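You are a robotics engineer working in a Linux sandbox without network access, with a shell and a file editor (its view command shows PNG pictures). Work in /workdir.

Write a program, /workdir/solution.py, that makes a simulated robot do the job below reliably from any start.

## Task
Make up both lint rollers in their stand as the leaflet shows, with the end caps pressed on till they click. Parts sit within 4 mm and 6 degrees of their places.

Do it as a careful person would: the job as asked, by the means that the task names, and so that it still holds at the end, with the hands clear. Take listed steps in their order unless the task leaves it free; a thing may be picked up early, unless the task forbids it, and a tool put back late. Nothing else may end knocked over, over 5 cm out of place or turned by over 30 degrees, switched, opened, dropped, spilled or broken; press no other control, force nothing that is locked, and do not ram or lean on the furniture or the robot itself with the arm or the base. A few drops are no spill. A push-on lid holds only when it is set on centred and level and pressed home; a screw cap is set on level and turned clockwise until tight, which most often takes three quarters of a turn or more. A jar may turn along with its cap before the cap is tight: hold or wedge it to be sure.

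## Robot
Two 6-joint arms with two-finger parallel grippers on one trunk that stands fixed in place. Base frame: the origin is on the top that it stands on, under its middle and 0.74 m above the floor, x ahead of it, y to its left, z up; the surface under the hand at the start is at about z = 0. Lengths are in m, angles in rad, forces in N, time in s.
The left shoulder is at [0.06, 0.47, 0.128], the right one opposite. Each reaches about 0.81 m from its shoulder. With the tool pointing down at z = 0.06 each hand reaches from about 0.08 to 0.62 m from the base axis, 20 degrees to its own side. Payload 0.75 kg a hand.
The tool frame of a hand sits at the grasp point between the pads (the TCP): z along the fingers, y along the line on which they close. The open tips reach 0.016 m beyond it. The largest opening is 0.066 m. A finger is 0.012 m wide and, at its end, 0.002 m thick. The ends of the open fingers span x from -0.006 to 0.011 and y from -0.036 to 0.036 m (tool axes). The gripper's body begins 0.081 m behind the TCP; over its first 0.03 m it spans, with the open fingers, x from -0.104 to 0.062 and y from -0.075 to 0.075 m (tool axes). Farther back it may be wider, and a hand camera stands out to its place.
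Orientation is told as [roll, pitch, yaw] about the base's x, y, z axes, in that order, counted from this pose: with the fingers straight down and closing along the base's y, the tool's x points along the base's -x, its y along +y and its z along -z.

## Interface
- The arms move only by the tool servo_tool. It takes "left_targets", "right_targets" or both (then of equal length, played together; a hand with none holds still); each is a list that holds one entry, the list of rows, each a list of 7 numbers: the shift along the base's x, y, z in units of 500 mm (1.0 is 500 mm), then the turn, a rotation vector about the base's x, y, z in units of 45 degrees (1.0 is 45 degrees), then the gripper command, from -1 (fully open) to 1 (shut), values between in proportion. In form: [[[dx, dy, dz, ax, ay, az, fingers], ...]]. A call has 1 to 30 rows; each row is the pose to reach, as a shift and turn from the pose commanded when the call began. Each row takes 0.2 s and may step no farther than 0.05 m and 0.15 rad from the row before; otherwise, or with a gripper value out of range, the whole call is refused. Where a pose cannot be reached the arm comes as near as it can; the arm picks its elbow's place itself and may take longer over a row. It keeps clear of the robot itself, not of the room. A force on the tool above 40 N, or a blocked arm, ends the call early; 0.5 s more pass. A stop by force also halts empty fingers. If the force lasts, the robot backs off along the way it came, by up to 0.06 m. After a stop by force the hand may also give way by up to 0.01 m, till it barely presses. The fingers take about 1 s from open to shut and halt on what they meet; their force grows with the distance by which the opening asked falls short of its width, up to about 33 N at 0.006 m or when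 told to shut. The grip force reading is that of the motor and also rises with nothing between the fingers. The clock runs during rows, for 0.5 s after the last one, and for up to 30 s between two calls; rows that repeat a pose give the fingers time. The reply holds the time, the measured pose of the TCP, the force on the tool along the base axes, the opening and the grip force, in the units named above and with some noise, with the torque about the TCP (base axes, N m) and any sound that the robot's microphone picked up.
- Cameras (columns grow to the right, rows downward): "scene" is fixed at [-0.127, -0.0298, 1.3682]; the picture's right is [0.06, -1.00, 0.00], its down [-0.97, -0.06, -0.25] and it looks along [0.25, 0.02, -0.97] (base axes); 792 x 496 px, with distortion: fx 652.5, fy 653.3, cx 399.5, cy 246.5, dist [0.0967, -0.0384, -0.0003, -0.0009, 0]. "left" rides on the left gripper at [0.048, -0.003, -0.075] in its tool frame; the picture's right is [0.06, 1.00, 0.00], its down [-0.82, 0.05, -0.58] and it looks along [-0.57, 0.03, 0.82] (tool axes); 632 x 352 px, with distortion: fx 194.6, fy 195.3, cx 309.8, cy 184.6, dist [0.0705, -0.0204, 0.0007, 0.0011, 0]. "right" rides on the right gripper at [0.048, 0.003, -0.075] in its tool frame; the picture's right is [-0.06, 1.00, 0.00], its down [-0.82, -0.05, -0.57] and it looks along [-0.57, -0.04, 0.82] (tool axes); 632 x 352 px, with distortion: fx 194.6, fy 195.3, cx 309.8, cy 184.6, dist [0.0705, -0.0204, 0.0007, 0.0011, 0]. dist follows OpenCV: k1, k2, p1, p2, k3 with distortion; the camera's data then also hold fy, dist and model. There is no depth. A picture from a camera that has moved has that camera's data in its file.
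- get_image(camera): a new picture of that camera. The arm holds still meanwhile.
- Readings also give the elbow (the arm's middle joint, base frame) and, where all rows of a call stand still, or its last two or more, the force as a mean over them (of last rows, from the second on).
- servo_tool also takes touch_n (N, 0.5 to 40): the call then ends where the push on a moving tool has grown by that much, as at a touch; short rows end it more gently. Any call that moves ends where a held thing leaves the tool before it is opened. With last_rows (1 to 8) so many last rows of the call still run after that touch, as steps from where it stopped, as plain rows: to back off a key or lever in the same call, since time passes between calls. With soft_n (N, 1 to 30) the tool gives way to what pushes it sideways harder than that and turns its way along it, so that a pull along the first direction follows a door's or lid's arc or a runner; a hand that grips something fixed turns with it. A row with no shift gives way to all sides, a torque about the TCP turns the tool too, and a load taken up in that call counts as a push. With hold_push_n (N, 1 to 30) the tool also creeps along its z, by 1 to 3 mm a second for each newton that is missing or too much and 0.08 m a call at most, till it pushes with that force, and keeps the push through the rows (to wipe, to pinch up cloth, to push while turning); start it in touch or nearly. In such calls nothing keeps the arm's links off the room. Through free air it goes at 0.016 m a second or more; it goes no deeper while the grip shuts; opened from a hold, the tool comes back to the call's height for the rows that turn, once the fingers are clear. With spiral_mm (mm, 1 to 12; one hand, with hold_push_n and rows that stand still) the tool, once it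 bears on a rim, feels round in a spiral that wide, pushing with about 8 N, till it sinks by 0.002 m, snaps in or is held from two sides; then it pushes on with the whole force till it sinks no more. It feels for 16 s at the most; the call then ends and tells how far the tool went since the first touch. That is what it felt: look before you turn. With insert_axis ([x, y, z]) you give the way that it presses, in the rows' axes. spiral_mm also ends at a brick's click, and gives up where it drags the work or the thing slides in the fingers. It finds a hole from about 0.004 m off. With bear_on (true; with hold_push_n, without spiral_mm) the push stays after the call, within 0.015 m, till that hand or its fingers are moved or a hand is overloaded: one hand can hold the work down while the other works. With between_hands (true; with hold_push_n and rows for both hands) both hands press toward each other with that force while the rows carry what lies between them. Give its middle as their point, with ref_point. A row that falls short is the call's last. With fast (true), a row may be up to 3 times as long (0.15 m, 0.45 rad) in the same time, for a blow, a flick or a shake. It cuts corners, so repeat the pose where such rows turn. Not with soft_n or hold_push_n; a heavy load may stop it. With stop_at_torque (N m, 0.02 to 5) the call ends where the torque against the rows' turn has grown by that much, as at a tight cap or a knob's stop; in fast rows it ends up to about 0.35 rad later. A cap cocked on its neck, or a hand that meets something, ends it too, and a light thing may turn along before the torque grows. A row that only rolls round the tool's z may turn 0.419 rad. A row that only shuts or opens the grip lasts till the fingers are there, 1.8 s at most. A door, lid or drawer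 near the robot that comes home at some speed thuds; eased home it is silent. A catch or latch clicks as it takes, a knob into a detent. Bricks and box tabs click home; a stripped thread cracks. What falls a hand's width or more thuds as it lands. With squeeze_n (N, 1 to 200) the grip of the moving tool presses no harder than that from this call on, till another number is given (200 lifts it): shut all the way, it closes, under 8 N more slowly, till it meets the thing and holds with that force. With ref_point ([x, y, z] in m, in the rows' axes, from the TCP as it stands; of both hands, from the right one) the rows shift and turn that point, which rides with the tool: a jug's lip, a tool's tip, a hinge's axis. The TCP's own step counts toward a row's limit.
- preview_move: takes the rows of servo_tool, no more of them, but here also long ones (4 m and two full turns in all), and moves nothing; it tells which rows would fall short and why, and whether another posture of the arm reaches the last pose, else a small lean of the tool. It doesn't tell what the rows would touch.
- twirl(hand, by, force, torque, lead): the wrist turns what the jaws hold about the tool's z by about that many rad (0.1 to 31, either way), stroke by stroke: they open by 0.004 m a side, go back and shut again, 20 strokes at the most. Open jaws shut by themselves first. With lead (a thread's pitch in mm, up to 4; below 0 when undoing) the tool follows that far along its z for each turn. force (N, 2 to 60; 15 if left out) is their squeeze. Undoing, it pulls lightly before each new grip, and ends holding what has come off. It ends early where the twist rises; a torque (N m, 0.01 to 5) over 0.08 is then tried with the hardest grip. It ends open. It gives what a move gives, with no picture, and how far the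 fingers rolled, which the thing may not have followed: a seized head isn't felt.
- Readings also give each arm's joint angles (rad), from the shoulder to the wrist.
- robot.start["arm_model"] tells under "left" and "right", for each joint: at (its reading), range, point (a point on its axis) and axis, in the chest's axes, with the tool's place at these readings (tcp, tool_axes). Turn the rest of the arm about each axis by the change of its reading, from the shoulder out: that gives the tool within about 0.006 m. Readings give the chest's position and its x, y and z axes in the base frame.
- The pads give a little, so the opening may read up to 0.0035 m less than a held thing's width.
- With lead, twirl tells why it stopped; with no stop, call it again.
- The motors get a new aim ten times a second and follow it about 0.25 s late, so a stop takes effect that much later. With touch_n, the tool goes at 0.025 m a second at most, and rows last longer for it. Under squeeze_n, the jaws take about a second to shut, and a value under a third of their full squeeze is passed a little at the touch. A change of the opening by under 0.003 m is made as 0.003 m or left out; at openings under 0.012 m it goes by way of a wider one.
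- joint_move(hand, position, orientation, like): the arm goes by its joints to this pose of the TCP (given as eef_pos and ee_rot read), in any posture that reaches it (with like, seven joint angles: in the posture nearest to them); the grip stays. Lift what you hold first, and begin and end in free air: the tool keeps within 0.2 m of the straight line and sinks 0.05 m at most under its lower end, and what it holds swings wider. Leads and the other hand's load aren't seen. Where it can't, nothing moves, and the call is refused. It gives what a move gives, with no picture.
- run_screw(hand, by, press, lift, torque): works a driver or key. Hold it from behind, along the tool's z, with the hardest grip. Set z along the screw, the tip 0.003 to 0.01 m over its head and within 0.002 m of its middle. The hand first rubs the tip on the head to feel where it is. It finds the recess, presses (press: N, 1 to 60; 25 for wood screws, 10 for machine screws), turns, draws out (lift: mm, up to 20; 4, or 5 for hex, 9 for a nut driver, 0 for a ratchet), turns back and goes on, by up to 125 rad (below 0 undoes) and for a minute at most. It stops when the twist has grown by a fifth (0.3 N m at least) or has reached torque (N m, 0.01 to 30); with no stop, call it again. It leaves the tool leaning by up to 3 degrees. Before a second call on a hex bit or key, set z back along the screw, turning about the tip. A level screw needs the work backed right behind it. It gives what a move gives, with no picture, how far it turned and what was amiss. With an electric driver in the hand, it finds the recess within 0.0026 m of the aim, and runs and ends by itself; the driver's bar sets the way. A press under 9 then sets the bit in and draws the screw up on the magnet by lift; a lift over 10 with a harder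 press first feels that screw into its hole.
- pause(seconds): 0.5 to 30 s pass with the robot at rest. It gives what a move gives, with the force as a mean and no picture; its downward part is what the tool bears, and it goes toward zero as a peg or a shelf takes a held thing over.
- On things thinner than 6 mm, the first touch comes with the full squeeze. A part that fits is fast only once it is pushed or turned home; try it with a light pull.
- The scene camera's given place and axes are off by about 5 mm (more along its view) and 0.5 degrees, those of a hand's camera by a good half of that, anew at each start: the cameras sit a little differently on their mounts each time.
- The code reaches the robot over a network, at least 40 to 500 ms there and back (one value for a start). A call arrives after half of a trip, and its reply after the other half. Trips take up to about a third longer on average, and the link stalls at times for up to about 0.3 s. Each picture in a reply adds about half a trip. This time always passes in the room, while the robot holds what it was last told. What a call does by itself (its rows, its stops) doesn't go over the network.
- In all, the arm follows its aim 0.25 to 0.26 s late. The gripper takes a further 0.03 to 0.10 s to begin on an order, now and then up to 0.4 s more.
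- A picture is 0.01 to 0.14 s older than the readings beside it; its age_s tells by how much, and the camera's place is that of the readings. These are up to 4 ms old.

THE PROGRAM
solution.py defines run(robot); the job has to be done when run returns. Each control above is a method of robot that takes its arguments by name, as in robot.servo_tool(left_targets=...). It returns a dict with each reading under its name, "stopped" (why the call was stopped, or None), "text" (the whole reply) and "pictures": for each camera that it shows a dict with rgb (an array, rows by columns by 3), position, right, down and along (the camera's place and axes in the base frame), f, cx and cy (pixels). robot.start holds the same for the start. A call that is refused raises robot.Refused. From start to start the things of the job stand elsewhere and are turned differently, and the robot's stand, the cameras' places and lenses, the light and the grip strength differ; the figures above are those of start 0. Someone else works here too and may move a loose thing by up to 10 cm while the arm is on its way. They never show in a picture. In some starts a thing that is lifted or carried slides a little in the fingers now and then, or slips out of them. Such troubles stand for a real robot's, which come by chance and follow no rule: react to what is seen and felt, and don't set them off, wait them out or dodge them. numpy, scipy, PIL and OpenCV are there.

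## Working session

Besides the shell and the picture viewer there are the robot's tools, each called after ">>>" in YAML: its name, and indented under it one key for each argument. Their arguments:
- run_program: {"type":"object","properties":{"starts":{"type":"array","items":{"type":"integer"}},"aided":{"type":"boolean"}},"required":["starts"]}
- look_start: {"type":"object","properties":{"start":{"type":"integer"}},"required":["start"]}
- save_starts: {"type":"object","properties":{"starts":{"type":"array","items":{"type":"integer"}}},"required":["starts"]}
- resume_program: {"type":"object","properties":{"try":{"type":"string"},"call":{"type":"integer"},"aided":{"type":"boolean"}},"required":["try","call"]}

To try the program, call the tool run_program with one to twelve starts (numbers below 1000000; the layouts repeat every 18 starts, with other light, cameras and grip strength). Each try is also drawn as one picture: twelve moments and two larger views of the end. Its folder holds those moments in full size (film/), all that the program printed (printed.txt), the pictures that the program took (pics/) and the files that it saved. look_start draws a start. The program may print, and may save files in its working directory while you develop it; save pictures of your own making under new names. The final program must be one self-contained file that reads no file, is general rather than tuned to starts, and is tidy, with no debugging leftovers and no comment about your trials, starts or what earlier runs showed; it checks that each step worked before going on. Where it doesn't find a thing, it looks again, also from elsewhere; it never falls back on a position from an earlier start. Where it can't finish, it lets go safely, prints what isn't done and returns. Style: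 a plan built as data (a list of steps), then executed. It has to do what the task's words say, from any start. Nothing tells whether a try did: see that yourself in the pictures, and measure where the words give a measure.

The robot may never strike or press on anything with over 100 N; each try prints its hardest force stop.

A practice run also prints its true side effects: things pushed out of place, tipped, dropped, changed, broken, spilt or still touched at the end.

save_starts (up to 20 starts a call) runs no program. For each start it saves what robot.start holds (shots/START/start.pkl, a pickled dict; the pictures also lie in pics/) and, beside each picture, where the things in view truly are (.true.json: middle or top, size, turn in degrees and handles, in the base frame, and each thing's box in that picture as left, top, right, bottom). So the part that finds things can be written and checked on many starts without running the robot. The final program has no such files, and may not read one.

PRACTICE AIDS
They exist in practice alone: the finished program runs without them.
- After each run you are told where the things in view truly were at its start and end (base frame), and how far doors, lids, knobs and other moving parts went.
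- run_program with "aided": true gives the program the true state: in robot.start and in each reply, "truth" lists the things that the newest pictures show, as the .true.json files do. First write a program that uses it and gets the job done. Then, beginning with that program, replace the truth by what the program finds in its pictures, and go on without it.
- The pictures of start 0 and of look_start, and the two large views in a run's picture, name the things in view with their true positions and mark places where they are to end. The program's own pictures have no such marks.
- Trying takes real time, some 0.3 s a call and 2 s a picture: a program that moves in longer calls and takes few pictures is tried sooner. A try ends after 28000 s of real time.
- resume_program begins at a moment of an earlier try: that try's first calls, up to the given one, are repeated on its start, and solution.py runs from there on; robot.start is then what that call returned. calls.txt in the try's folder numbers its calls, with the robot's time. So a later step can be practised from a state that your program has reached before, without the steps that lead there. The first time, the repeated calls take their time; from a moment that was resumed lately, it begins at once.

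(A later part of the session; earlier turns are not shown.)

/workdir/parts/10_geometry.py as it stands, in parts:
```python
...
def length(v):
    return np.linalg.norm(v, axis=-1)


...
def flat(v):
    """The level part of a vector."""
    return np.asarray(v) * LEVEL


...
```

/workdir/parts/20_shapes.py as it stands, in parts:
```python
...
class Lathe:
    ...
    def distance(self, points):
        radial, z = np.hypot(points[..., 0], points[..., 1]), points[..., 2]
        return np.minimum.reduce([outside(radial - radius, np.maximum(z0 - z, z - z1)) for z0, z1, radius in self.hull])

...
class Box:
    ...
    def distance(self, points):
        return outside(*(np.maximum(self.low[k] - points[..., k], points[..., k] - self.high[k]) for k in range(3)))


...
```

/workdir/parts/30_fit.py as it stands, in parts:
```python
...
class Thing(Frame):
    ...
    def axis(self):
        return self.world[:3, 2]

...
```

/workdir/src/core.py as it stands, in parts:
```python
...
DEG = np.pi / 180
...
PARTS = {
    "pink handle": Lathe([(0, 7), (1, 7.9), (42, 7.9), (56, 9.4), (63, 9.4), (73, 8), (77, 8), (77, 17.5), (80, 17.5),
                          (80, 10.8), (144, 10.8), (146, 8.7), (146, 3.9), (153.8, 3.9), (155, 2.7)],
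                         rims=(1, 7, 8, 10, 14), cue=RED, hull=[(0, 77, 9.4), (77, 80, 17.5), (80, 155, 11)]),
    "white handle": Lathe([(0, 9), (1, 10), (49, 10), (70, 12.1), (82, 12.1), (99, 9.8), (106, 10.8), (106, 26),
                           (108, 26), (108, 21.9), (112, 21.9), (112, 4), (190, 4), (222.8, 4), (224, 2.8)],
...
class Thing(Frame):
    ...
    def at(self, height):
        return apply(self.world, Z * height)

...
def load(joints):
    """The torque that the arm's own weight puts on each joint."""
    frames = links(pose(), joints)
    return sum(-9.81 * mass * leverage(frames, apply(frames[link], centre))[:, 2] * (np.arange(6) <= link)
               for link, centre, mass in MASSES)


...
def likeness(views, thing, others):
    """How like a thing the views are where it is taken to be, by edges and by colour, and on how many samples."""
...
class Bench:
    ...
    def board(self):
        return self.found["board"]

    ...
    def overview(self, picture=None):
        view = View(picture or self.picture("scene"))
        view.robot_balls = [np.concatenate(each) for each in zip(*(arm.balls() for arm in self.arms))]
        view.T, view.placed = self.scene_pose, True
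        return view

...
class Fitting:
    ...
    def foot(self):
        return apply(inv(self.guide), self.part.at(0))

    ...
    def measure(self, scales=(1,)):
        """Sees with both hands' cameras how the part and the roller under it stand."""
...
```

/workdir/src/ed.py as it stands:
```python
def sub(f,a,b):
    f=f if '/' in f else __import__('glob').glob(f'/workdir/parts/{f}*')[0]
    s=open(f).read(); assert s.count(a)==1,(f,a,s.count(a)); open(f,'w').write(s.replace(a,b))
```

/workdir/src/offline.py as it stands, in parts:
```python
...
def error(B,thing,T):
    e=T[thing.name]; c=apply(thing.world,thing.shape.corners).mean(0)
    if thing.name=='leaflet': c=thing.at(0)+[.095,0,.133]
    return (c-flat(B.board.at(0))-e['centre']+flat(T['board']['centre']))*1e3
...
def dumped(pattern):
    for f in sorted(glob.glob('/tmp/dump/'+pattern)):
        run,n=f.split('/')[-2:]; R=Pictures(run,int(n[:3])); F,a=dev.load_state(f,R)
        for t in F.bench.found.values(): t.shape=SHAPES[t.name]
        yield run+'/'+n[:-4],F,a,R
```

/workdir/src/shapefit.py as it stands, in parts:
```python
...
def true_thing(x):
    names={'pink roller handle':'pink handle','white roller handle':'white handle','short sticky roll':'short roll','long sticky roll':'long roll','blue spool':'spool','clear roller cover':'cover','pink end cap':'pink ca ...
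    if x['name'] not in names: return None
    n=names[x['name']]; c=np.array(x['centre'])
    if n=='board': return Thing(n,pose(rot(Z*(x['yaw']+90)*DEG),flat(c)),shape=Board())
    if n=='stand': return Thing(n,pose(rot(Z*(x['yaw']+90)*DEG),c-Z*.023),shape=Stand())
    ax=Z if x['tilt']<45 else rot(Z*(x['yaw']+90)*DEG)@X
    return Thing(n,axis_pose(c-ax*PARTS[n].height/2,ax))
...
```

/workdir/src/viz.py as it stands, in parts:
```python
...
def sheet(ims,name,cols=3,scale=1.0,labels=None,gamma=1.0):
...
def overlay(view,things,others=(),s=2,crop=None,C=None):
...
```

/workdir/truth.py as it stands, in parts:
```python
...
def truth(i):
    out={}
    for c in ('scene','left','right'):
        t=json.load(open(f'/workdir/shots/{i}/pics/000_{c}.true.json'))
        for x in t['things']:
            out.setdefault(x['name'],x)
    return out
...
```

```bash
cd /workdir && cat src/dev.py src/offline.py dump.py src/ed.py summ.py t49.py t50.py stub_aided.py build.py; cat src/viz.py snaps.py
```

```text
"""dev only: room from the truth"""
import core
from shapefit import *
def true_room(entries):
    th={t.name:t for t in map(true_thing,[e for e in entries if 'size' in e]) if t}
    c=flat(th['board'].T[:3,3]); fx=[]
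    lf=[e for e in entries if 'leaflet' in e['name']]
    lf=flat(lf[0]['centre']) if lf else c+[.26,0,0]
    fx.append(Thing('leaflet',shifted(spun(1,29.3*DEG),lf-X*.095),shape=Box([0,-.215,0],[.1,.215,.308])))
    fx.append(Thing('tub',pose(p=c+[.075,-.52,0]),shape=Box([-.12,-.09,0],[.12,.09,.135])))
    fx.append(Thing('wall',pose(p=c),shape=Box([-2,.625,-1],[2,2,2]))); fx.append(Thing('wall',pose(p=c),shape=Box([.39,-2,-1],[2,2,2])))
    fx.append(Thing('ceiling',pose(p=c),shape=Box([.05,-2,.62],[2,2,2])))
    ground=[Thing('table',pose(),shape=Box([-2,-2,-1],[2,2,0])),th['board']]
    for n in ('pink handle','white handle'):
        for z in (.016,th[n].shape.height-.022): fx.append(Thing('rest',pose(p=flat(th[n].at(z))),shape=Box([-.007,-.022,0],[.007,.022,.037])))
    return th,fx,ground
import os, traceback, time, viz
from harness import Rec
np.set_printoptions(precision=1,suppress=True,linewidth=250,sign=' ',legacy='1.25')
class Log(Rec):
    truth={}
    def put(s,name,kw,r):
        Rec.put(s,name,kw,r)
        for e in r.get('truth') or []: s.truth[e['name']]=e
        if name in('servo_tool','joint_move'):
            h=kw.get('hand') or ('left' if 'left_targets' in kw else 'right')
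            extra=[l for l in r['text'].splitlines() if not l.startswith(('left','right','chest','clock'))]
            if name=='servo_tool' or extra or r['stopped']: core.note('   ',name[:5],h,r['clock'],'F',r[h+'_ft_force'],'open',r[h+'_opening'],r[h+'_finger_force'],r['stopped'] or '',extra or '')
def instrument(robot):
    robot=Log(robot); out=open('out.txt','w'); os.makedirs('snaps',exist_ok=True)
    def note(*a): print(robot.n,*[round(float(x),4 if abs(x)<.1 else 2) if isinstance(x,(float,np.floating)) else x for x in a],file=out,flush=True)
    def snap(tag,views,things,others):
        ims=[viz.overlay(v,things,others,s=2,C=core) for v in views]
        im=np.hstack([i[::-1,::-1][:704,330:934] for i in ims if i.shape[0]==704] or ims[:1]).copy()
        cv2.putText(im,f'{robot.n} {tag}',(4,20),0,.7,(255,255,0),2); cv2.imwrite(f'snaps/{robot.n:03d}_{tag.replace(" ","_")}.jpg',im[...,::-1])
        for t in things:
            for e in robot.truth.values():
                k=true_thing(e) if 'size' in e else None
                if k and k.name==t.name: note('      vs truth',t.name,(t.middle-e['centre'])*1e3,'true tilt',e['tilt'],e['foot_top_z'])
    core.note,core.snap=note,snap
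    return robot
def main(robot,aided=False):
    robot=instrument(robot); t=time.process_time()
    checkpoints()
    try: core.run(robot)
    except Trouble as e:
        print('TROUBLE',e); core.note('TROUBLE',e)
        for c in ('scene','left','right'): robot.get_image(camera=c)
    except Exception: print(traceback.format_exc()[-700:])
    core.note('cpu',time.process_time()-t)
class Replay:
    class Refused(Exception): pass
    def __init__(s,run,upto=1e9):
        import harness
        s.L=[e for e in harness.load(run) if e[0]!='note']; s.start=s.L[0][2]; s.i=0; s.upto=upto
    def __getattr__(s,name):
        def call(**kw):
            s.i+=1
            if s.i>=min(len(s.L),s.upto): raise SystemExit
            n,k,r=s.L[s.i]
            if n!=name: print('diverged at',s.i,n,name); raise SystemExit
            return r
        return call
import pickle
def save_state(obj,path):
    class P(pickle.Pickler):
        def persistent_id(s,o): return 'robot' if isinstance(o,(Rec,Replay)) else None
    with open(path,'wb') as f: P(f).dump(obj)
def load_state(path,robot):
    class U(pickle.Unpickler):
        def persistent_load(s,k): return robot
    return U(open(path,'rb')).load()
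def checkpoints():
    old=core.Fitting.__init__
    def init(s,bench,step):
        save_state(bench,f'state_{bench.robot.n:03d}_{core.PLAN.index(step)}.pkl'); old(s,bench,step)
    core.Fitting.__init__=init
def resumed(robot,run,k):
    import glob
    robot=instrument(robot); b=load_state(sorted(glob.glob(f'/workdir/runs/{run}/state_*_{k}.pkl'))[0],robot)
    for n,p in b.found.items(): p.shape=SHAPES[n]
    checkpoints(); return b
"""dev only: feeds the logged pictures of a run to a fresh Bench, whatever moves the present code would make"""
import dev, core, harness, pickle
from core import *
from shapefit import true_thing
class Feed:
    def __init__(s,run,upto=60):
        s.L=[]
        with open(f'/workdir/runs/{run}/log.pkl','rb') as f:
            while len(s.L)<upto:
                try: e=pickle.load(f)
                except EOFError: break
                for p in e[2]['pictures'].values(): p['rgb']=cv2.imdecode(p['rgb'],1)
                s.L.append(e)
        s.start=s.L[0][2]; s.truth={}
        for n,k,r in s.L:
            for e in r.get('truth') or []: s.truth.setdefault(e['name'],e)
    def pictures(s,bench):
        for n,k,r in s.L[1:]:
            if n=='get_image': yield k['camera'],r['pictures'][k['camera']]
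            elif n=='joint_move': bench.arms[k['hand']=='right'].take(r)
            elif n=='servo_tool': return
NAMES={'pink roller handle':'pink handle','white roller handle':'white handle','short sticky roll':'short roll','long sticky roll':'long roll','blue spool':'spool','clear roller cover':'cover','pink end cap':'pink cap','white end cap':'white cap','roller stand':'stand','red felt board':'board','lint roller leaflet':'leaflet','small washing tub':'tub'}
def placed(run):
    import os
    f=f'/tmp/placed_{run}.pkl'
    if not os.path.exists(f):
        B,V,T=placed_(run); B.robot=None
        for a in B.arms: a.robot=None
        pickle.dump((B,V,T),open(f,'wb'))
    return pickle.load(open(f,'rb'))
def placed_(run):
    F=Feed(run); B=Bench(F); P=F.start['pictures']
    V={'scene':[B.overview(P['scene'])],**{a.side:[B.glance(a,P[a.side])] for a in B.arms}}
    for cam,p in F.pictures(B): V[cam].append(B.overview(p) if cam=='scene' else B.glance(B.arms[cam=='right'],p))
    V['scene']=V['scene'][1:2]
    for a in B.arms: V[a.side]=V[a.side][:5 if run.startswith('014') else 6]
    B.place(V['scene'][0],[V['left'],V['right']])
    return B,sum(V.values(),[]),{NAMES[n]:e for n,e in F.truth.items() if n in NAMES}
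def error(B,thing,T):
    e=T[thing.name]; c=apply(thing.world,thing.shape.corners).mean(0)
    if thing.name=='leaflet': c=thing.at(0)+[.095,0,.133]
    return (c-flat(B.board.at(0))-e['centre']+flat(T['board']['centre']))*1e3
def true_things(B,T):
    off=B.board.T@inv(true_thing(T['board']).T)
    if off[0,0]<0: off=B.board.T@spun(2,np.pi)@inv(true_thing(T['board']).T)
    th=[t for t in (true_thing(e) for e in T.values()) if t]
    th+=[Thing('tub',pose(p=flat(T['tub']['centre']))),Thing('leaflet',shifted(spun(2,(T['leaflet']['yaw']+90)*DEG)@spun(1,29.3*DEG),flat(T['leaflet']['centre'])-X*.095))]
    for t in th: t.T=off@t.T
    return {t.name:t for t in th}
import glob
class Pictures:
    """gives the logged pictures from call i on"""
    class Refused(Exception): pass
    cache={}
    def __init__(s,run,i):
        if run not in s.cache:
            s.cache.clear(); L=s.cache[run]=[]
            with open(f'/workdir/runs/{run}/log.pkl','rb') as f:
                while True:
                    try: L.append(pickle.load(f))
                    except EOFError: break
        s.L,s.i,s.truth=s.cache[run],i,{}
    def get_image(s,camera):
        s.i+=1
        while s.L[s.i][0]!='get_image' or s.L[s.i][1]['camera']!=camera: s.i+=1
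        r=s.L[s.i][2]; p=r['pictures'][camera]
        for e in r.get('truth') or []: s.truth[NAMES.get(e['name'])]=e
        return {'pictures':{camera:{**p,'rgb':cv2.imdecode(p['rgb'],1)}}}
def dumped(pattern):
    for f in sorted(glob.glob('/tmp/dump/'+pattern)):
        run,n=f.split('/')[-2:]; R=Pictures(run,int(n[:3])); F,a=dev.load_state(f,R)
        for t in F.bench.found.values(): t.shape=SHAPES[t.name]
        yield run+'/'+n[:-4],F,a,R
"""replays runs with the code unchanged and saves the state before each measure/sight/tell_ends/check"""
import sys,os,glob,io; sys.path.insert(0,'/workdir/src')
import dev, core, pickle
from core import *
from multiprocessing import Pool
def one(run):
    core.random=np.random.default_rng(0)
    R=dev.Replay(run); os.makedirs(f'/tmp/dump/{run}',exist_ok=True)
    for name in ('measure','sight','tell_ends'):
        def hook(old,name):
            def f(s,*a):
                dev.save_state((s,a),f'/tmp/dump/{run}/{R.i:03d}_{name}_{s.part.name.replace(" ","")}.pkl'); return old(s,*a)
            return f
        setattr(core.Fitting,name,hook(getattr(core.Fitting,name),name))
    try: core.run(R)
    except SystemExit: pass
    print(run,R.i,len(R.L))
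if __name__=='__main__': Pool(2,maxtasksperchild=1).map(one,[r.split('/')[-1] for r in sys.argv[1:]],1)
def sub(f,a,b):
    f=f if '/' in f else __import__('glob').glob(f'/workdir/parts/{f}*')[0]
    s=open(f).read(); assert s.count(a)==1,(f,a,s.count(a)); open(f,'w').write(s.replace(a,b))
import sys,glob,re
for r in sorted(glob.glob(f'/workdir/runs/{sys.argv[1]}*')):
    L=open(r+'/out.txt').read().splitlines(); out=[]
    for l in L:
        w=l.split()
        if len(w)<2: continue
        if w[1]=='plan': m=re.match(r'(\d+) plan (.*) (left|right) ([\d.]+) slope ([-\d.]+)',l); out.append(f"| {m[1]} {''.join(x[0] for x in m[2].split())}{m[3][0].upper()}{float(m[5]):.0f}")
        elif w[1]=='CAUGHT': out.append('c')
        elif w[1]=='WIDER': out.append('w')
        elif w[1]=='pushed' and w[2]!='10': out.append('p'+w[2])
        elif w[1]=='TROUBLE': out.append(f'T{w[0]}')
        elif w[1]=='cpu': out.append('cpu '+w[2])
    print(r.split('/')[-1],' '.join(out))
import sys,time; sys.path.insert(0,'/workdir/src')
from offline import *; import viz
ims=[]
for tag,F,a,R in dumped('018_start104/2[78][53]_m*'):
    h=F.roller[0]; print(tag,'before',h.axis[:2]/DEG); V=F.measure(*a); print('after',h.axis[:2]/DEG,F.foot*1e3)
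    T=h.T; row=[]
    for d in np.arange(-1.2,.5,.1):
        h.T=turned(T,-X*d*DEG,apply(T,Z*.02)); row.append([support([v],h,F.bench.things) for v in V])
    print(np.round(np.array(row)[:,:,0].T*100),row[0]); h.T=T
    ims.append(viz.overlay(V[1],[h,F.part],F.bench.things,s=6,crop=(h.at(.21),45))[::-1,::-1])
    ims.append(viz.overlay(V[0],[h,F.part],F.bench.things,s=6,crop=(h.at(.12),45))[::-1,::-1])
viz.sheet(ims,'a',2)
import sys,time,re; sys.path.insert(0,'/workdir/src')
from offline import *
for run in sorted(glob.glob('runs/018*')):
    L=[l for l in open(run+'/out.txt') if re.match(r'\d+ (measure|CAUGHT)',l)]; out=[]
    for a,b,c in zip(L,L[1:],L[2:]):
        m=re.match(r'(\d+) measure (.*) foot \[(.*?)\]',a); n=re.match(r'(\d+) measure (.*) foot \[(.*?)\]',b)
        if not(m and n) or 'handle' in m[2]: continue
        mouth=[s.mouth for s in PLAN if s.part==m[2]][0]*1e3
        if float(m[3].split()[2])>mouth+1.5 and float(n[3].split()[2])<mouth+1.6 and int(n[1])-int(m[1])==3:
            for tag,F,args,R in dumped(f'{run[5:]}/{int(m[1])-2:03d}_m*'):
                F.measure(*args); out.append('%s%s %.1f>%.1f'%(''.join(x[0] for x in m[2].split()),'!' if 'CAUGHT' in c else '',length(F.coarse[:2])*1e3,length(F.foot[:2])*1e3))
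    print(run[-3:],', '.join(out))
import sys; sys.path.insert(0,'/workdir/src')
import dev
def run(robot): dev.main(robot,True)
import glob,sys
def text(dev=True):
    t='\n\n'.join(open(f).read() for f in sorted(glob.glob('/workdir/parts/*.py')))
    return t+'\n\ndef note(*a): pass\ndef snap(*a,**k): pass\n' if dev else ''.join(l for l in t.splitlines(True) if not l.rstrip().endswith('# dev'))
if __name__=='__main__':
    open('/workdir/src/core.py','w').write(text())
    if 'final' in sys.argv: open('/workdir/solution.py','w').write(text(False))
import numpy as np, cv2
def sheet(ims,name,cols=3,scale=1.0,labels=None,gamma=1.0):
    ims=[cv2.resize(np.ascontiguousarray(i),None,fx=scale,fy=scale,interpolation=cv2.INTER_AREA if scale<1 else cv2.INTER_CUBIC) for i in ims]
    h=max(i.shape[0] for i in ims); w=max(i.shape[1] for i in ims); rows=-(-len(ims)//cols)
    W=np.zeros((h*rows,w*cols,3),np.uint8)
    for k,i in enumerate(ims):
        if i.ndim==2: i=np.dstack([i]*3)
        i=(255*(i/255)**gamma).astype(np.uint8)
        cv2.putText(i,str(labels[k] if labels else k),(3,14),0,0.5,(255,255,0),1)
        W[k//cols*h:k//cols*h+i.shape[0],k%cols*w:k%cols*w+i.shape[1]]=i
    cv2.imwrite(f'/workdir/pics/{name}.png',W[...,::-1])
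def overlay(view,things,others=(),s=2,crop=None,C=None):
    if C is None: import core as C
    im=cv2.resize(np.clip(view.rgb,0,255).astype(np.uint8),None,fx=s,fy=s,interpolation=cv2.INTER_CUBIC)
    for t in things:
        o=C.Outline(view,t,[*things,*others])
        if not len(o.local): continue
        off,good=o.match(1.5)
        for u,d,g in zip(o.pixels,off,good):
            q=g*np.exp(-(d/1.2)**2)
            cv2.circle(im,tuple(np.rint(((u+.5)*s-.5)*16).astype(int)),14,(0,255,0) if q>.4 else (255,200,0) if q>.15 else (255,0,0),-1,cv2.LINE_AA,4)
    if crop is not None:
        c=(view.project(crop[0])*s).astype(int); r=crop[1]*s
        im=cv2.copyMakeBorder(im,r,r,r,r,cv2.BORDER_CONSTANT); c=np.clip(c,0,view.size*s); im=im[c[1]:c[1]+2*r,c[0]:c[0]+2*r]
    return im
import sys,glob,cv2; sys.path.insert(0,'src')
from viz import *
run=glob.glob(f'runs/{sys.argv[1]}')[0]; fs=[f for n in sys.argv[2:] for f in sorted(glob.glob(f'{run}/snaps/{int(n):03d}_*'))]
ims=[cv2.imread(f)[...,::-1] for f in fs]
sheet(ims,'a',1 if len(ims)==1 else 2 if max(i.shape[1] for i in ims)>700 else 3,1 if len(ims)==1 else .75,labels=['']*len(ims),gamma=.8)
```

```bash
cd /workdir && export OMP_NUM_THREADS=1 OPENBLAS_NUM_THREADS=1 && python3 build.py && python3 summ.py 018 && grep -E "measure spool|CAUGHT" runs/018_start102/out.txt | cut -c1-260; ls /tmp/dump/018_start102 | grep spool
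```

```text
018_start100 | 38 phR15 | 76 srR55 | 129 pcR70 | 173 whL15 | 215 sL45 | 263 lrL35 | 311 wcL55 T323 | 371 wcL55 T380 | 427 wcL55 T433 | 480 wcL88 T503 | 535 cL45 w w w w cpu 138.69
018_start101 | 38 phR15 | 81 srR45 | 129 pcL55 | 176 whL15 | 220 sL45 | 278 lrL45 | 328 wcL55 | 366 cR45 w cpu 102.23
018_start102 | 38 phR25 | 79 srL45 | 126 pcR45 | 169 whL15 | 219 sL45 | 272 lrL45 | 319 wcL55 | 365 cR45 cpu 106.54
018_start103 | 38 phR25 | 85 srR45 | 140 pcR55 | 186 whL15 T216 | 277 sL45 | 337 lrL45 T361 | 421 wcL55 | 470 cL55 T477 | 523 cL55 T530 | 578 cL55 T585 | 632 cL55 T638 | 685 cL55 T690 | 737 cL55 T742 | 785 cL55 T790 cpu 213.7
018_start104 | 37 phR25 | 84 srR55 | 149 pcR55 | 193 whL15 | 246 sL45 c c c c c c c T395 c c c c c c c T531 | 546 sL45 c c | 628 lrL35 | 680 wcL45 | 729 cR35 cpu 158.86
018_start112 | 38 phR15 c | 99 srR45 | 143 pcR55 | 180 whL15 | 232 sL45 | 280 lrL45 | 331 wcL55 | 393 cR25 w cpu 100.65
248 measure spool foot [  0.3  -0.2 244.8] tilt [ 0.4  0.2] change [-0.2  0.5 -0.8  0.7 10.1 -0.7] like 0.76 0.8 0.6 [[0.69, 81.0], [0.79, 140.0]] handle [ 0.4 -0.7 -0. ] [ 0.  -0.1]
258 measure spool foot [ -0.3  -1.  231.1] tilt [-0.2 -0.6] change [ 0.1 -0.  -0.   0.1  0.1 -0.1] like 0.74 0.83 0.6 [[0.67, 96.0], [0.79, 139.0]] handle [ 0.3 -0.7  0. ] [ 0.2  0.1]
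261 measure spool foot [ -1.5  -1.1 215.5] tilt [ 0.6 -0.3] change [ 0.   0.  -0.  -0.4  0.1  0.4] like 0.75 0.81 0.61 [[0.66, 97.0], [0.81, 140.0]] handle [ 0.2 -0.8  0. ] [ 0.6  0.4]
267 measure spool foot [  0.1  -0.6 113.4] tilt [ 0.4  0.5] change [ 0.2  0.1 -0.3  0.6  5.4 -0.6] like 0.74 0.81 0.59 [[0.58, 81.0], [0.82, 140.0]] handle [ 0.6 -0.9  0. ] [-0.4  0.5]
271 measure spool foot [  0.1  -1.1 112.8] tilt [ 0.1  0.1] change [ 0.1 -0.6  0.8 -2.6  4.1 -0. ] like 0.79 0.81 0.6 [[0.69, 93.0], [0.85, 123.0]] handle [ 0.6 -0.9  0. ] [-0.3  0.7]
230_sight_spool.pkl
233_sight_spool.pkl
246_measure_spool.pkl
256_measure_spool.pkl
259_measure_spool.pkl
265_measure_spool.pkl
269_measure_spool.pkl
```

```bash
cd /workdir && export OMP_NUM_THREADS=1 OPENBLAS_NUM_THREADS=1 && cat > t51.py <<'E'
import sys,time; sys.path.insert(0,'/workdir/src')
from offline import *; import viz
ims=[]
for pat in sys.argv[1:]:
  for tag,F,a,R in dumped(pat):
    h=F.roller[0]; print(tag,'before',h.axis[:2]/DEG); V=F.measure(*a); print('after',h.axis[:2]/DEG,F.coarse*1e3,F.foot*1e3)
    for v in V[::-1]:
        ims.append(viz.overlay(v,[],F.bench.things,s=4,crop=(h.at(.21),50))[::-1,::-1])
        ims.append(viz.overlay(v,[h,F.part],F.bench.things,s=4,crop=(h.at(.21),50))[::-1,::-1])
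viz.sheet(ims,'a',4)
E
python3 t51.py '018_start102/256_m*' '018_start104/275_m*'
```

```text
018_start102/256_measure_spool before [ 0.  -0.1]
after [-0.2 -0.1] [  1.3  -0.1 231.2] [  1.4  -0.  231.2]
```

View /workdir/pics/a.png

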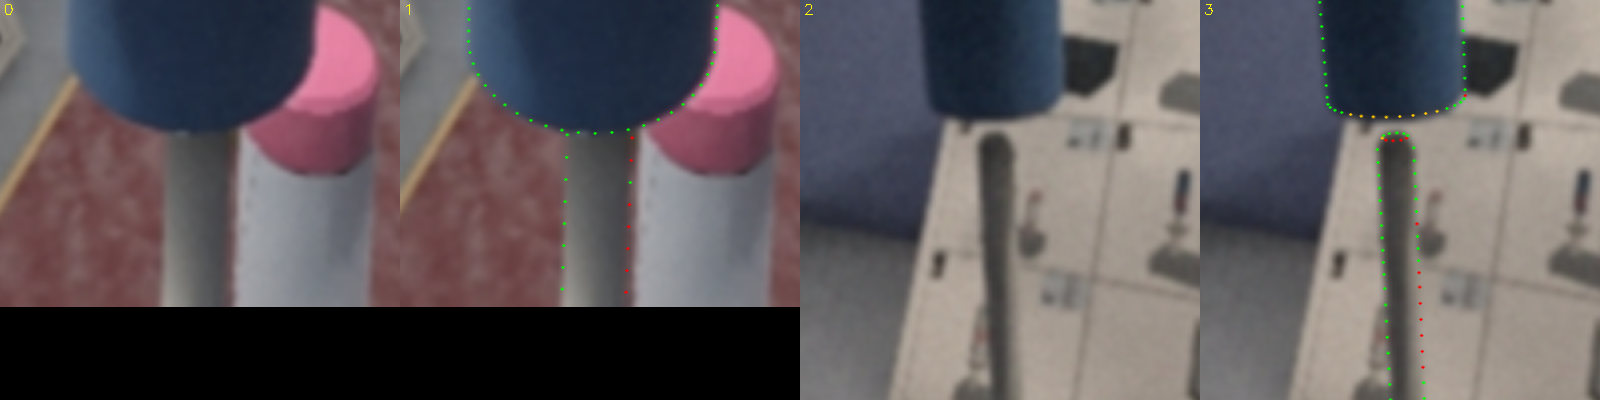

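```bash
cd /workdir && export OMP_NUM_THREADS=1 OPENBLAS_NUM_THREADS=1 && cat > t52.py <<'E'
import sys,time; sys.path.insert(0,'/workdir/src')
from offline import *; import viz
ims=[]
for k in range(10):
  for tag,F,a,R in dumped(sys.argv[1]):
    h=F.roller[0]; V=F.measure(*a); print('after',h.axis[:2]/DEG,F.coarse*1e3,F.foot*1e3)
    if length(F.foot[:2])>3e-3:
      for v in V[::-1]:
        ims.append(viz.overlay(v,[h,F.part],F.bench.things,s=4,crop=(h.at(.21),50))[::-1,::-1])
if ims: viz.sheet(ims,'a',4)
E
python3 t52.py '018_start102/256_m*'
```

```text
after [-0.2 -0.1] [  1.3  -0.1 231.2] [  1.4  -0.  231.2]
after [-0.2 -0.1] [  1.3  -0.1 231.2] [  1.4  -0.  231.2]
after [-0.2 -0.1] [  1.3  -0.1 231.2] [  1.4  -0.  231.2]
after [-0.2 -0.1] [  1.3  -0.1 231.2] [  1.4  -0.  231.2]
after [-0.2 -0.1] [  1.3  -0.1 231.2] [  1.4  -0.  231.2]
after [ 1.1  0.5] [ -0.9  -1.4 231.1] [ -3.4  -2.7 231.1]
after [-0.2 -0.1] [  1.3  -0.1 231.2] [  1.4  -0.  231.2]
after [ 1.1  0.5] [ -0.9  -1.4 231.1] [ -3.4  -2.7 231. ]
after [-0.2 -0.1] [  1.3  -0.1 231.2] [  1.4  -0.  231.2]
after [-0.2 -0.1] [  1.3  -0.1 231.2] [   1.5    0.   231.2]
```

View /workdir/pics/a.png

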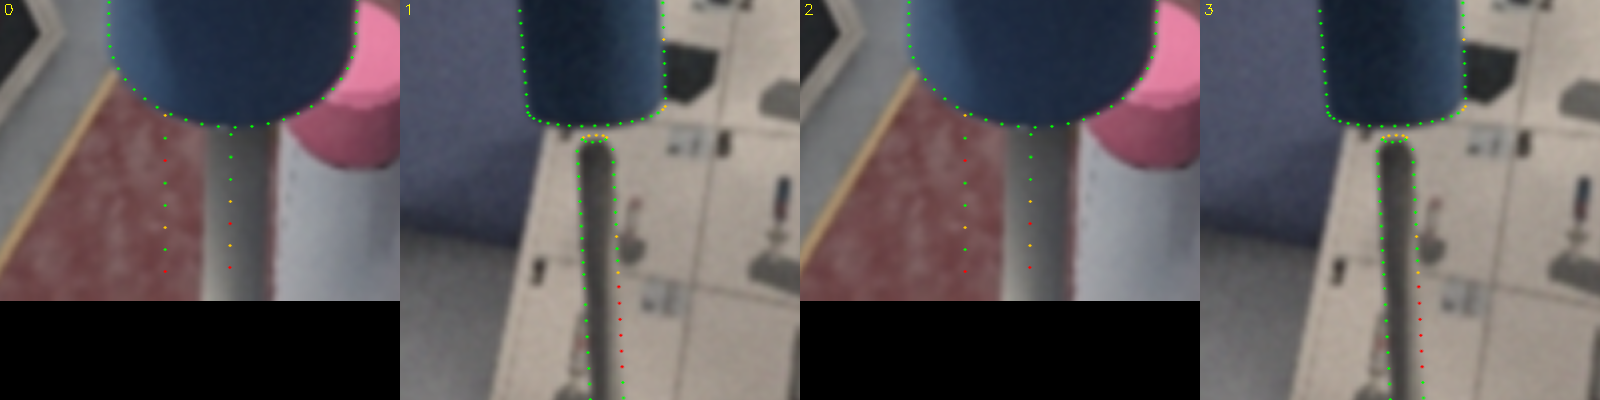

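```bash
cd /workdir && export OMP_NUM_THREADS=1 OPENBLAS_NUM_THREADS=1 && cat > /tmp/e.py <<'E'
import sys; sys.path.insert(0,'/workdir/src')
from ed import sub
sub('30','''    light = (red + green + blue) / 6
    tells = np.stack([0 * light + 0.04, np.maximum(light, 0.04), light, -light,
                      red - green + 0.6 * np.maximum(light, 0), blue - red, blue - red, 0 * light + 0.04, green - 0.6 * blue - 0.1])
''','''    light, either = (red + green + blue) / 6, np.full_like(red, 0.04)
    pale = np.minimum(np.maximum(light, either), REDDISH - np.log((inner[..., 0] + 12) / (inner[..., 1] + 12)))
    tells = np.stack([either, pale, light, -light, red - green + 0.6 * np.maximum(light, 0),
                      blue - red, blue - red, either, green - 0.6 * blue - 0.1])
''')
sub('30','''their scatter
''','''their scatter
REDDISH = 0.3       # the logarithm of red over green from which a colour is that of the felt or of a pink part
''')
sub('70','[1, -1, 0]) > 0.3)','[1, -1, 0]) > REDDISH)')
E
python3 /tmp/e.py && python3 build.py && python3 t52.py '018_start102/256_m*'; grep -E "low|TROUBLE|found tub" runs/018_start103/out.txt | head -30; cat t47.py t48.py
```

```text
after [-0.2 -0.2] [ -0.9  -1.4 231.1] [  1.4  -0.1 231.1]
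after [-0.2 -0.2] [ -0.9  -1.4 231.1] [  1.4  -0.1 231.1]
after [-0.2 -0.1] [  1.3  -0.1 231.2] [  1.4  -0.  231.2]
after [-0.2 -0.2] [ -0.9  -1.4 231.1] [  1.4  -0.1 231.1]
after [-0.2 -0.2] [ -0.9  -1.4 231.1] [  1.4  -0.1 231.1]
after [-0.2 -0.1] [  1.3  -0.1 231.2] [  1.4  -0.  231.2]
after [-0.2 -0.1] [  1.3  -0.1 231.2] [  1.4  -0.  231.2]
after [-0.2 -0.1] [  1.3  -0.1 231.2] [  1.4  -0.  231.2]
after [-0.2 -0.2] [ -0.9  -1.4 231.1] [  1.4  -0.1 231.1]
after [-0.2 -0.2] [ -0.9  -1.4 231.1] [  1.4  -0.1 231.1]
37 found tub [ 337.7 -557.6    0. ] [ 0.  0.  1.] [0.53, 0.53, 0.5, 0.5]
171 low tub 0.39 73
216 low tub 0.27 54
216 TROUBLE the tub has been moved
220 low tub 0.27 54
220 found tub [ 330.3 -556.     0. ] [ 0.  0.  1.] [0.55, 0.55, 0.53, 0.53, 0.39]
250 low tub 0.41 125
250 found tub [ 337.3 -556.7    0. ] [ 0.  0.  1.] [0.63, 0.63, 0.57, 0.56, 0.54]
307 low tub 0.39 51
361 low tub 0.25 50
361 TROUBLE the tub has been moved
365 low tub 0.25 51
388 found tub [ 337.1 -556.4    0. ] [ 0.  0.  1.] [0.69, 0.69, 0.68, 0.67, 0.38]
477 low tub 0.18 52
477 TROUBLE the tub has been moved
482 low tub 0.37 68
482 low cover 0.4 286
522 low cover 0.38 259
530 low tub 0.22 53
530 TROUBLE the tub has been moved
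535 low tub 0.35 65
535 low cover 0.38 254
577 low cover 0.36 340
585 low tub 0.25 54
585 TROUBLE the tub has been moved
590 low tub 0.37 67
590 low cover 0.36 286
631 low cover 0.34 427
638 low tub 0.18 53
638 TROUBLE the tub has been moved
import sys,time; sys.path.insert(0,'/workdir/src')
from offline import *
from multiprocessing import Pool
cv2.setNumThreads(1)
def one(run):
    B,V,T=placed(run); miss=B.search(V[0],V,set(SHAPES)-{'board'}); pickle.dump((B,V,T),open(f'/tmp/found_{run}.pkl','wb'))
    print(run,miss,[round(length(error(B,t,T)[:2])) for t in B.found.values()],[round(B.found[n].axis[2],2) for n in ONE_END_CLOSED if n in B.found],flush=True)
if __name__=='__main__': Pool(2).map(one,[r.split('/')[-1] for r in sys.argv[1:]],1)
import sys,time,glob; sys.path.insert(0,'/workdir/src')
from offline import *
np.set_printoptions(precision=2)
R={}
for f in sorted(glob.glob('/tmp/found_*')):
    B,V,T=pickle.load(open(f,'rb'))
    for n,t in list(B.found.items())[1:]:
        for kind,vs in (('scene',V[:1]),('hand',V[2:3]),('hand',V[-2:-1])):
            s,c=likeness(vs,t,B.things)
            if c>20: R.setdefault((n,kind),[[],[],[]])[0].append(s); R[n,kind][2].append(c)
            for k in range(2):
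                u=Thing(n,shifted(t.T,spokes(7)[random.integers(7)]*random.uniform(.03,.1))); s,c=likeness(vs,u,B.things)
                if c>20: R.setdefault((n,kind),[[],[],[]])[1].append(s)
for k,(a,b,c) in sorted(R.items(),key=lambda x:x[0][1]): print('%-13s %s'%k,len(a),'true',np.percentile(a,[0,10,50]),'gone',np.percentile(b,[50,90,100]),'n',np.median(c))
```

```bash
cd /workdir && export OMP_NUM_THREADS=1 OPENBLAS_NUM_THREADS=1 && ls /tmp/dump/018_start103 | tail -8 && cat > t53.py <<'E'
import sys,time; sys.path.insert(0,'/workdir/src')
from offline import *; import viz
ims=[]
for tag,F,a,R in dumped('018_start103/47*_sight*'):
    B=F.bench; v=B.overview(); t=B.found['tub']; print(tag,likeness([v],t,B.things),t.T[:3,3],R.truth.get('tub'))
    ims+=[viz.overlay(v,[],B.things,s=4,crop=(t.at(.09),100)),viz.overlay(v,[t],B.things,s=4,crop=(t.at(.09),100))]
viz.sheet(ims,'a',2)
E
python3 t53.py
```

```text
467_measure_whitecap.pkl
475_sight_cover.pkl
528_sight_cover.pkl
583_sight_cover.pkl
636_sight_cover.pkl
688_sight_cover.pkl
740_sight_cover.pkl
788_sight_cover.pkl
018_start103/475_sight_cover (0.0, 0) [ 0.3 -0.6  0. ] {'name': 'small washing tub', 'centre': [0.34, -0.552, 0.045], 'size': [0.175, 0.235, 0.09], 'yaw': 90.0, 'tilt': 0, 'foot_top_z': [0.0, 0.09]}
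```

View /workdir/pics/a.png

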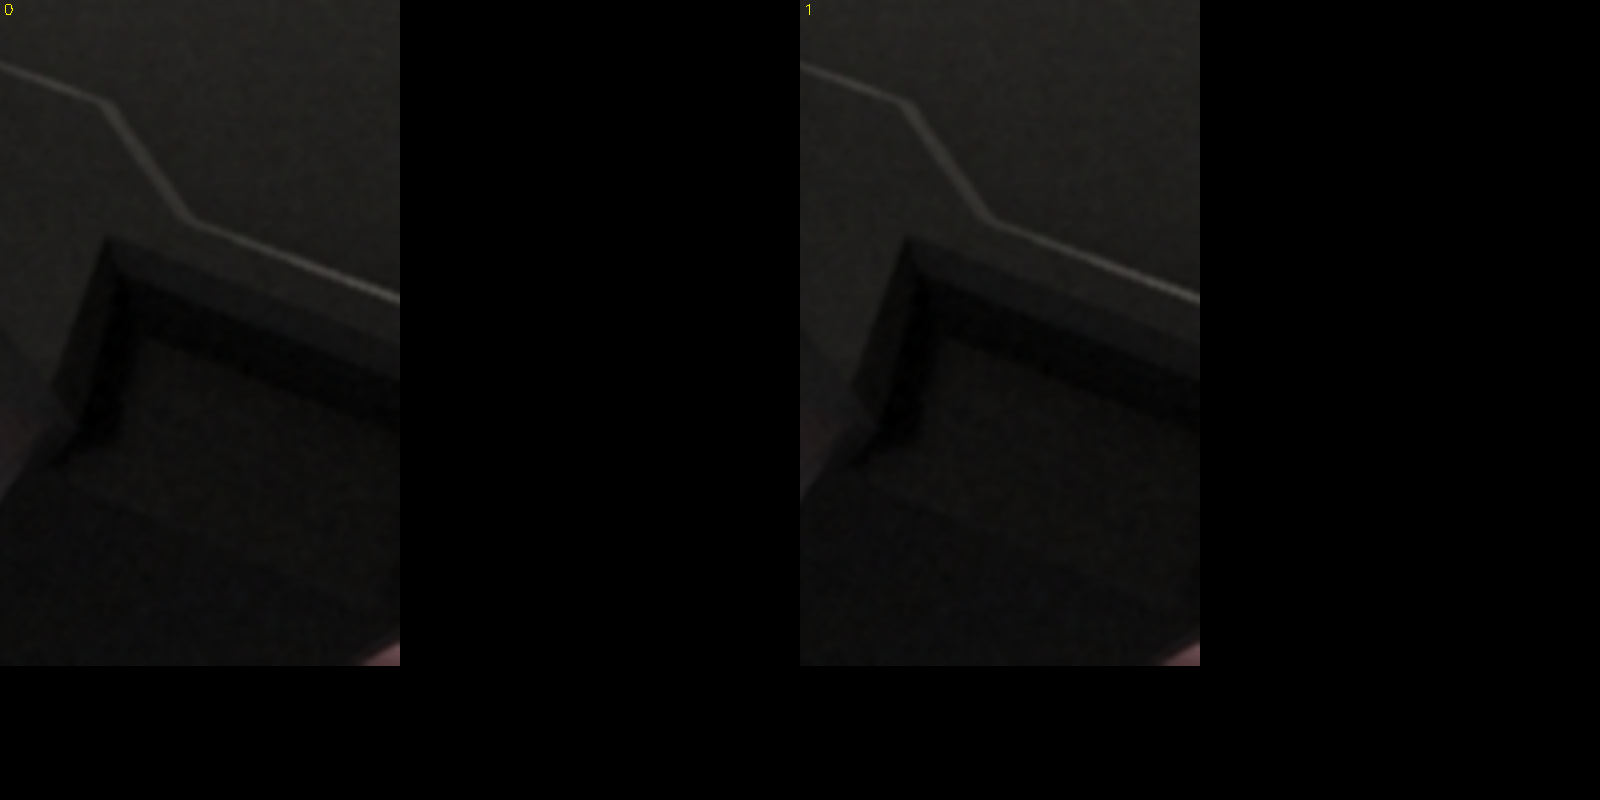

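```bash
cd /workdir && export OMP_NUM_THREADS=1 OPENBLAS_NUM_THREADS=1 && cat src/shapefit.py | head -40 && cat truth.py && cat > t54.py <<'E'
import sys,time,glob; sys.path.insert(0,'/workdir/src')
from offline import *
from scipy.optimize import brentq
for f in sorted(glob.glob('/tmp/found_*')):
    B,V,T=pickle.load(open(f,'rb')); board=true_thing(T['board'])
    for n in PARTS:
        e=T[n]
        if 'handle' in n or e['tilt'] in (0,90): continue
        R=PARTS[n].radius; t=e['tilt']*DEG; d=board.distance(flat(e['centre']))-.008*np.sin(t)
        k=B.found[n]
        print(f[-10:-4],n,'tilt',e['tilt'],'z',e['centre'][2],'e %.1f'%(d*1e3),'model tilt %.0f z %.1f'%(brentq(lambda t:R*np.sin(t)+d*np.tan(t)-.008,0,.7)/DEG,1e3*(R*np.sin(t)+.008*np.cos(t))),'found tilt %.0f'%(np.arccos(k.axis[2])/DEG),k.axis*100,error(B,k,T),np.round(np.array(e['centre'])-T['board']['centre'],3)*1e3)
E
python3 t54.py
```

```text
from core import *
def true_thing(x):
    names={'pink roller handle':'pink handle','white roller handle':'white handle','short sticky roll':'short roll','long sticky roll':'long roll','blue spool':'spool','clear roller cover':'cover','pink end cap':'pink cap','white end cap':'white cap','roller stand':'stand','red felt board':'board'}
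    if x['name'] not in names: return None
    n=names[x['name']]; c=np.array(x['centre'])
    if n=='board': return Thing(n,pose(rot(Z*(x['yaw']+90)*DEG),flat(c)),shape=Board())
    if n=='stand': return Thing(n,pose(rot(Z*(x['yaw']+90)*DEG),c-Z*.023),shape=Stand())
    ax=Z if x['tilt']<45 else rot(Z*(x['yaw']+90)*DEG)@X
    return Thing(n,axis_pose(c-ax*PARTS[n].height/2,ax))
def rls(A,b,w):
    x=np.zeros(A.shape[1])
    for s in (2,1,.7,.5,.5):
        ww=w/(1+((b-A@x)/s)**2)**2; H=A.T*ww@A+np.eye(len(x))/(.003**2); x=np.linalg.solve(H,A.T*ww@b)
    return x*1000,np.sqrt(np.diag(np.linalg.inv(H)))*1000
def report(name,pairs):
    R=[]
    for v,t,others in pairs:
        o=Outline(v,t,others)
        if len(o.local): R.append(np.column_stack([o.local,o.pull@t.world[:3,:3],*o.match(2.0)]))
    if not R: return
    R=np.vstack(R); P,G,d,w=R[:,:3],R[:,3:6],R[:,6],R[:,7]; sh=pairs[0][1].shape; print(name)
    if name in('board','stand'):
        hx,hy=sh.half-.0055 if name=='board' else sh.half
        for k,h in ((0,hx),(1,hy)):
            for s in (1,-1):
                m=np.isclose(P[:,k],s*h)&np.isclose(P[:,2],sh.height); print('  side',k,s,*rls(np.c_[G[m,k]*s,G[m,2]],d[m],w[m]))
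        if name=='stand':
            for n,(y,r) in sh.holes.items():
                m=length(P[:,:2]-[0,y])<.015; rad=unit(flat(P[m]-[0,y,0])); print('  ',n,*rls(np.c_[G[m,:2],(G[m]*rad).sum(1)],d[m],w[m]))
        return
    r=length(P[:,:2]); gr=(G*unit(flat(P))).sum(1); used=np.zeros(len(P),bool)
    for z0,r0 in [sh.outline[k] for k in sh.rims]+[(z,a*MM) for a,_ in sh.rings for z in (0,sh.height)]:
        m=np.isclose(P[:,2],z0)&np.isclose(r,r0); used|=m
        if m.sum()>5: print('  rim z=%.1f r=%.1f'%(z0*1000,r0*1000),'dz,dr',*rls(np.c_[G[m,2],gr[m]],d[m],w[m]),m.sum())
    for a,b in sh.bands:
        out=[]
        zs=np.linspace(a[0],b[0],max(2,int((b[0]-a[0])/.012)+2))
        for z0,z1 in zip(zs,zs[1:]):
            m=~used&(P[:,2]>z0)&(P[:,2]<z1)
            if m.sum()>3: out.append('%.0f:%.2f'%(P[m,2].mean()*1000,r[m].mean()*1000+rls(gr[m,None],d[m],w[m])[0][0]))
import json,pickle,glob
def truth(i):
    out={}
    for c in ('scene','left','right'):
        t=json.load(open(f'/workdir/shots/{i}/pics/000_{c}.true.json'))
        for x in t['things']:
            out.setdefault(x['name'],x)
    return out
def start(i): return pickle.load(open(f'/workdir/shots/{i}/start.pkl','rb'))
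tart19 pink cap tilt 19 z 0.013 e 8.4 model tilt 18 z 12.9 found tilt 14 [-24.7  -0.9  96.9] [ 0.9  0.4 -1.2] [-151.  -61.   -6.]
tart20 white cap tilt 17 z 0.013 e 7.7 model tilt 17 z 13.3 found tilt 17 [-28.3  -2.6  95.9] [-2.4 -0.9 -0.4] [-150.  236.   -6.]
tart27 white cap tilt 21 z 0.014 e 3.1 model tilt 21 z 14.4 found tilt 17 [-28.7  -3.5  95.7] [ 3.4  0.7 -0.1] [-146.  279.   -5.]
tart28 white cap tilt 20 z 0.014 e 4.3 model tilt 20 z 14.2 found tilt 10 [ 12.5  12.9  98.4] [ 1.1 -0.5 -4. ] [-147.  226.   -5.]
tart25 white cap tilt 16 z 0.013 e 9.8 model tilt 16 z 13.0 found tilt 13 [-22.6   2.4  97.4] [-0.4 -0.1 -0.3] [-152.  240.   -6.]
tart26 pink cap tilt 19 z 0.013 e 7.4 model tilt 19 z 12.9 found tilt 14 [25.  -1.1 96.8] [-1.  -1.  -1.6] [ 150. -291.   -6.]
tart26 white cap tilt 25 z 0.015 e -0.4 model tilt 25 z 15.4 found tilt 14 [-24.7  -2.   96.9] [ 0.4  1.1 -1.4] [-143.  -11.   -4.]
tart29 pink cap tilt 20 z 0.013 e 7.3 model tilt 19 z 13.1 found tilt 13 [-22.    0.6  97.5] [ 0.9  0.2 -0.3] [-150.  -98.   -6.]
tart33 white cap tilt 14 z 0.012 e 14.1 model tilt 14 z 12.5 found tilt 0 [   0.    0.  100.] [ 0.2  1.8 -4. ] [156. 305.  -7.]
```

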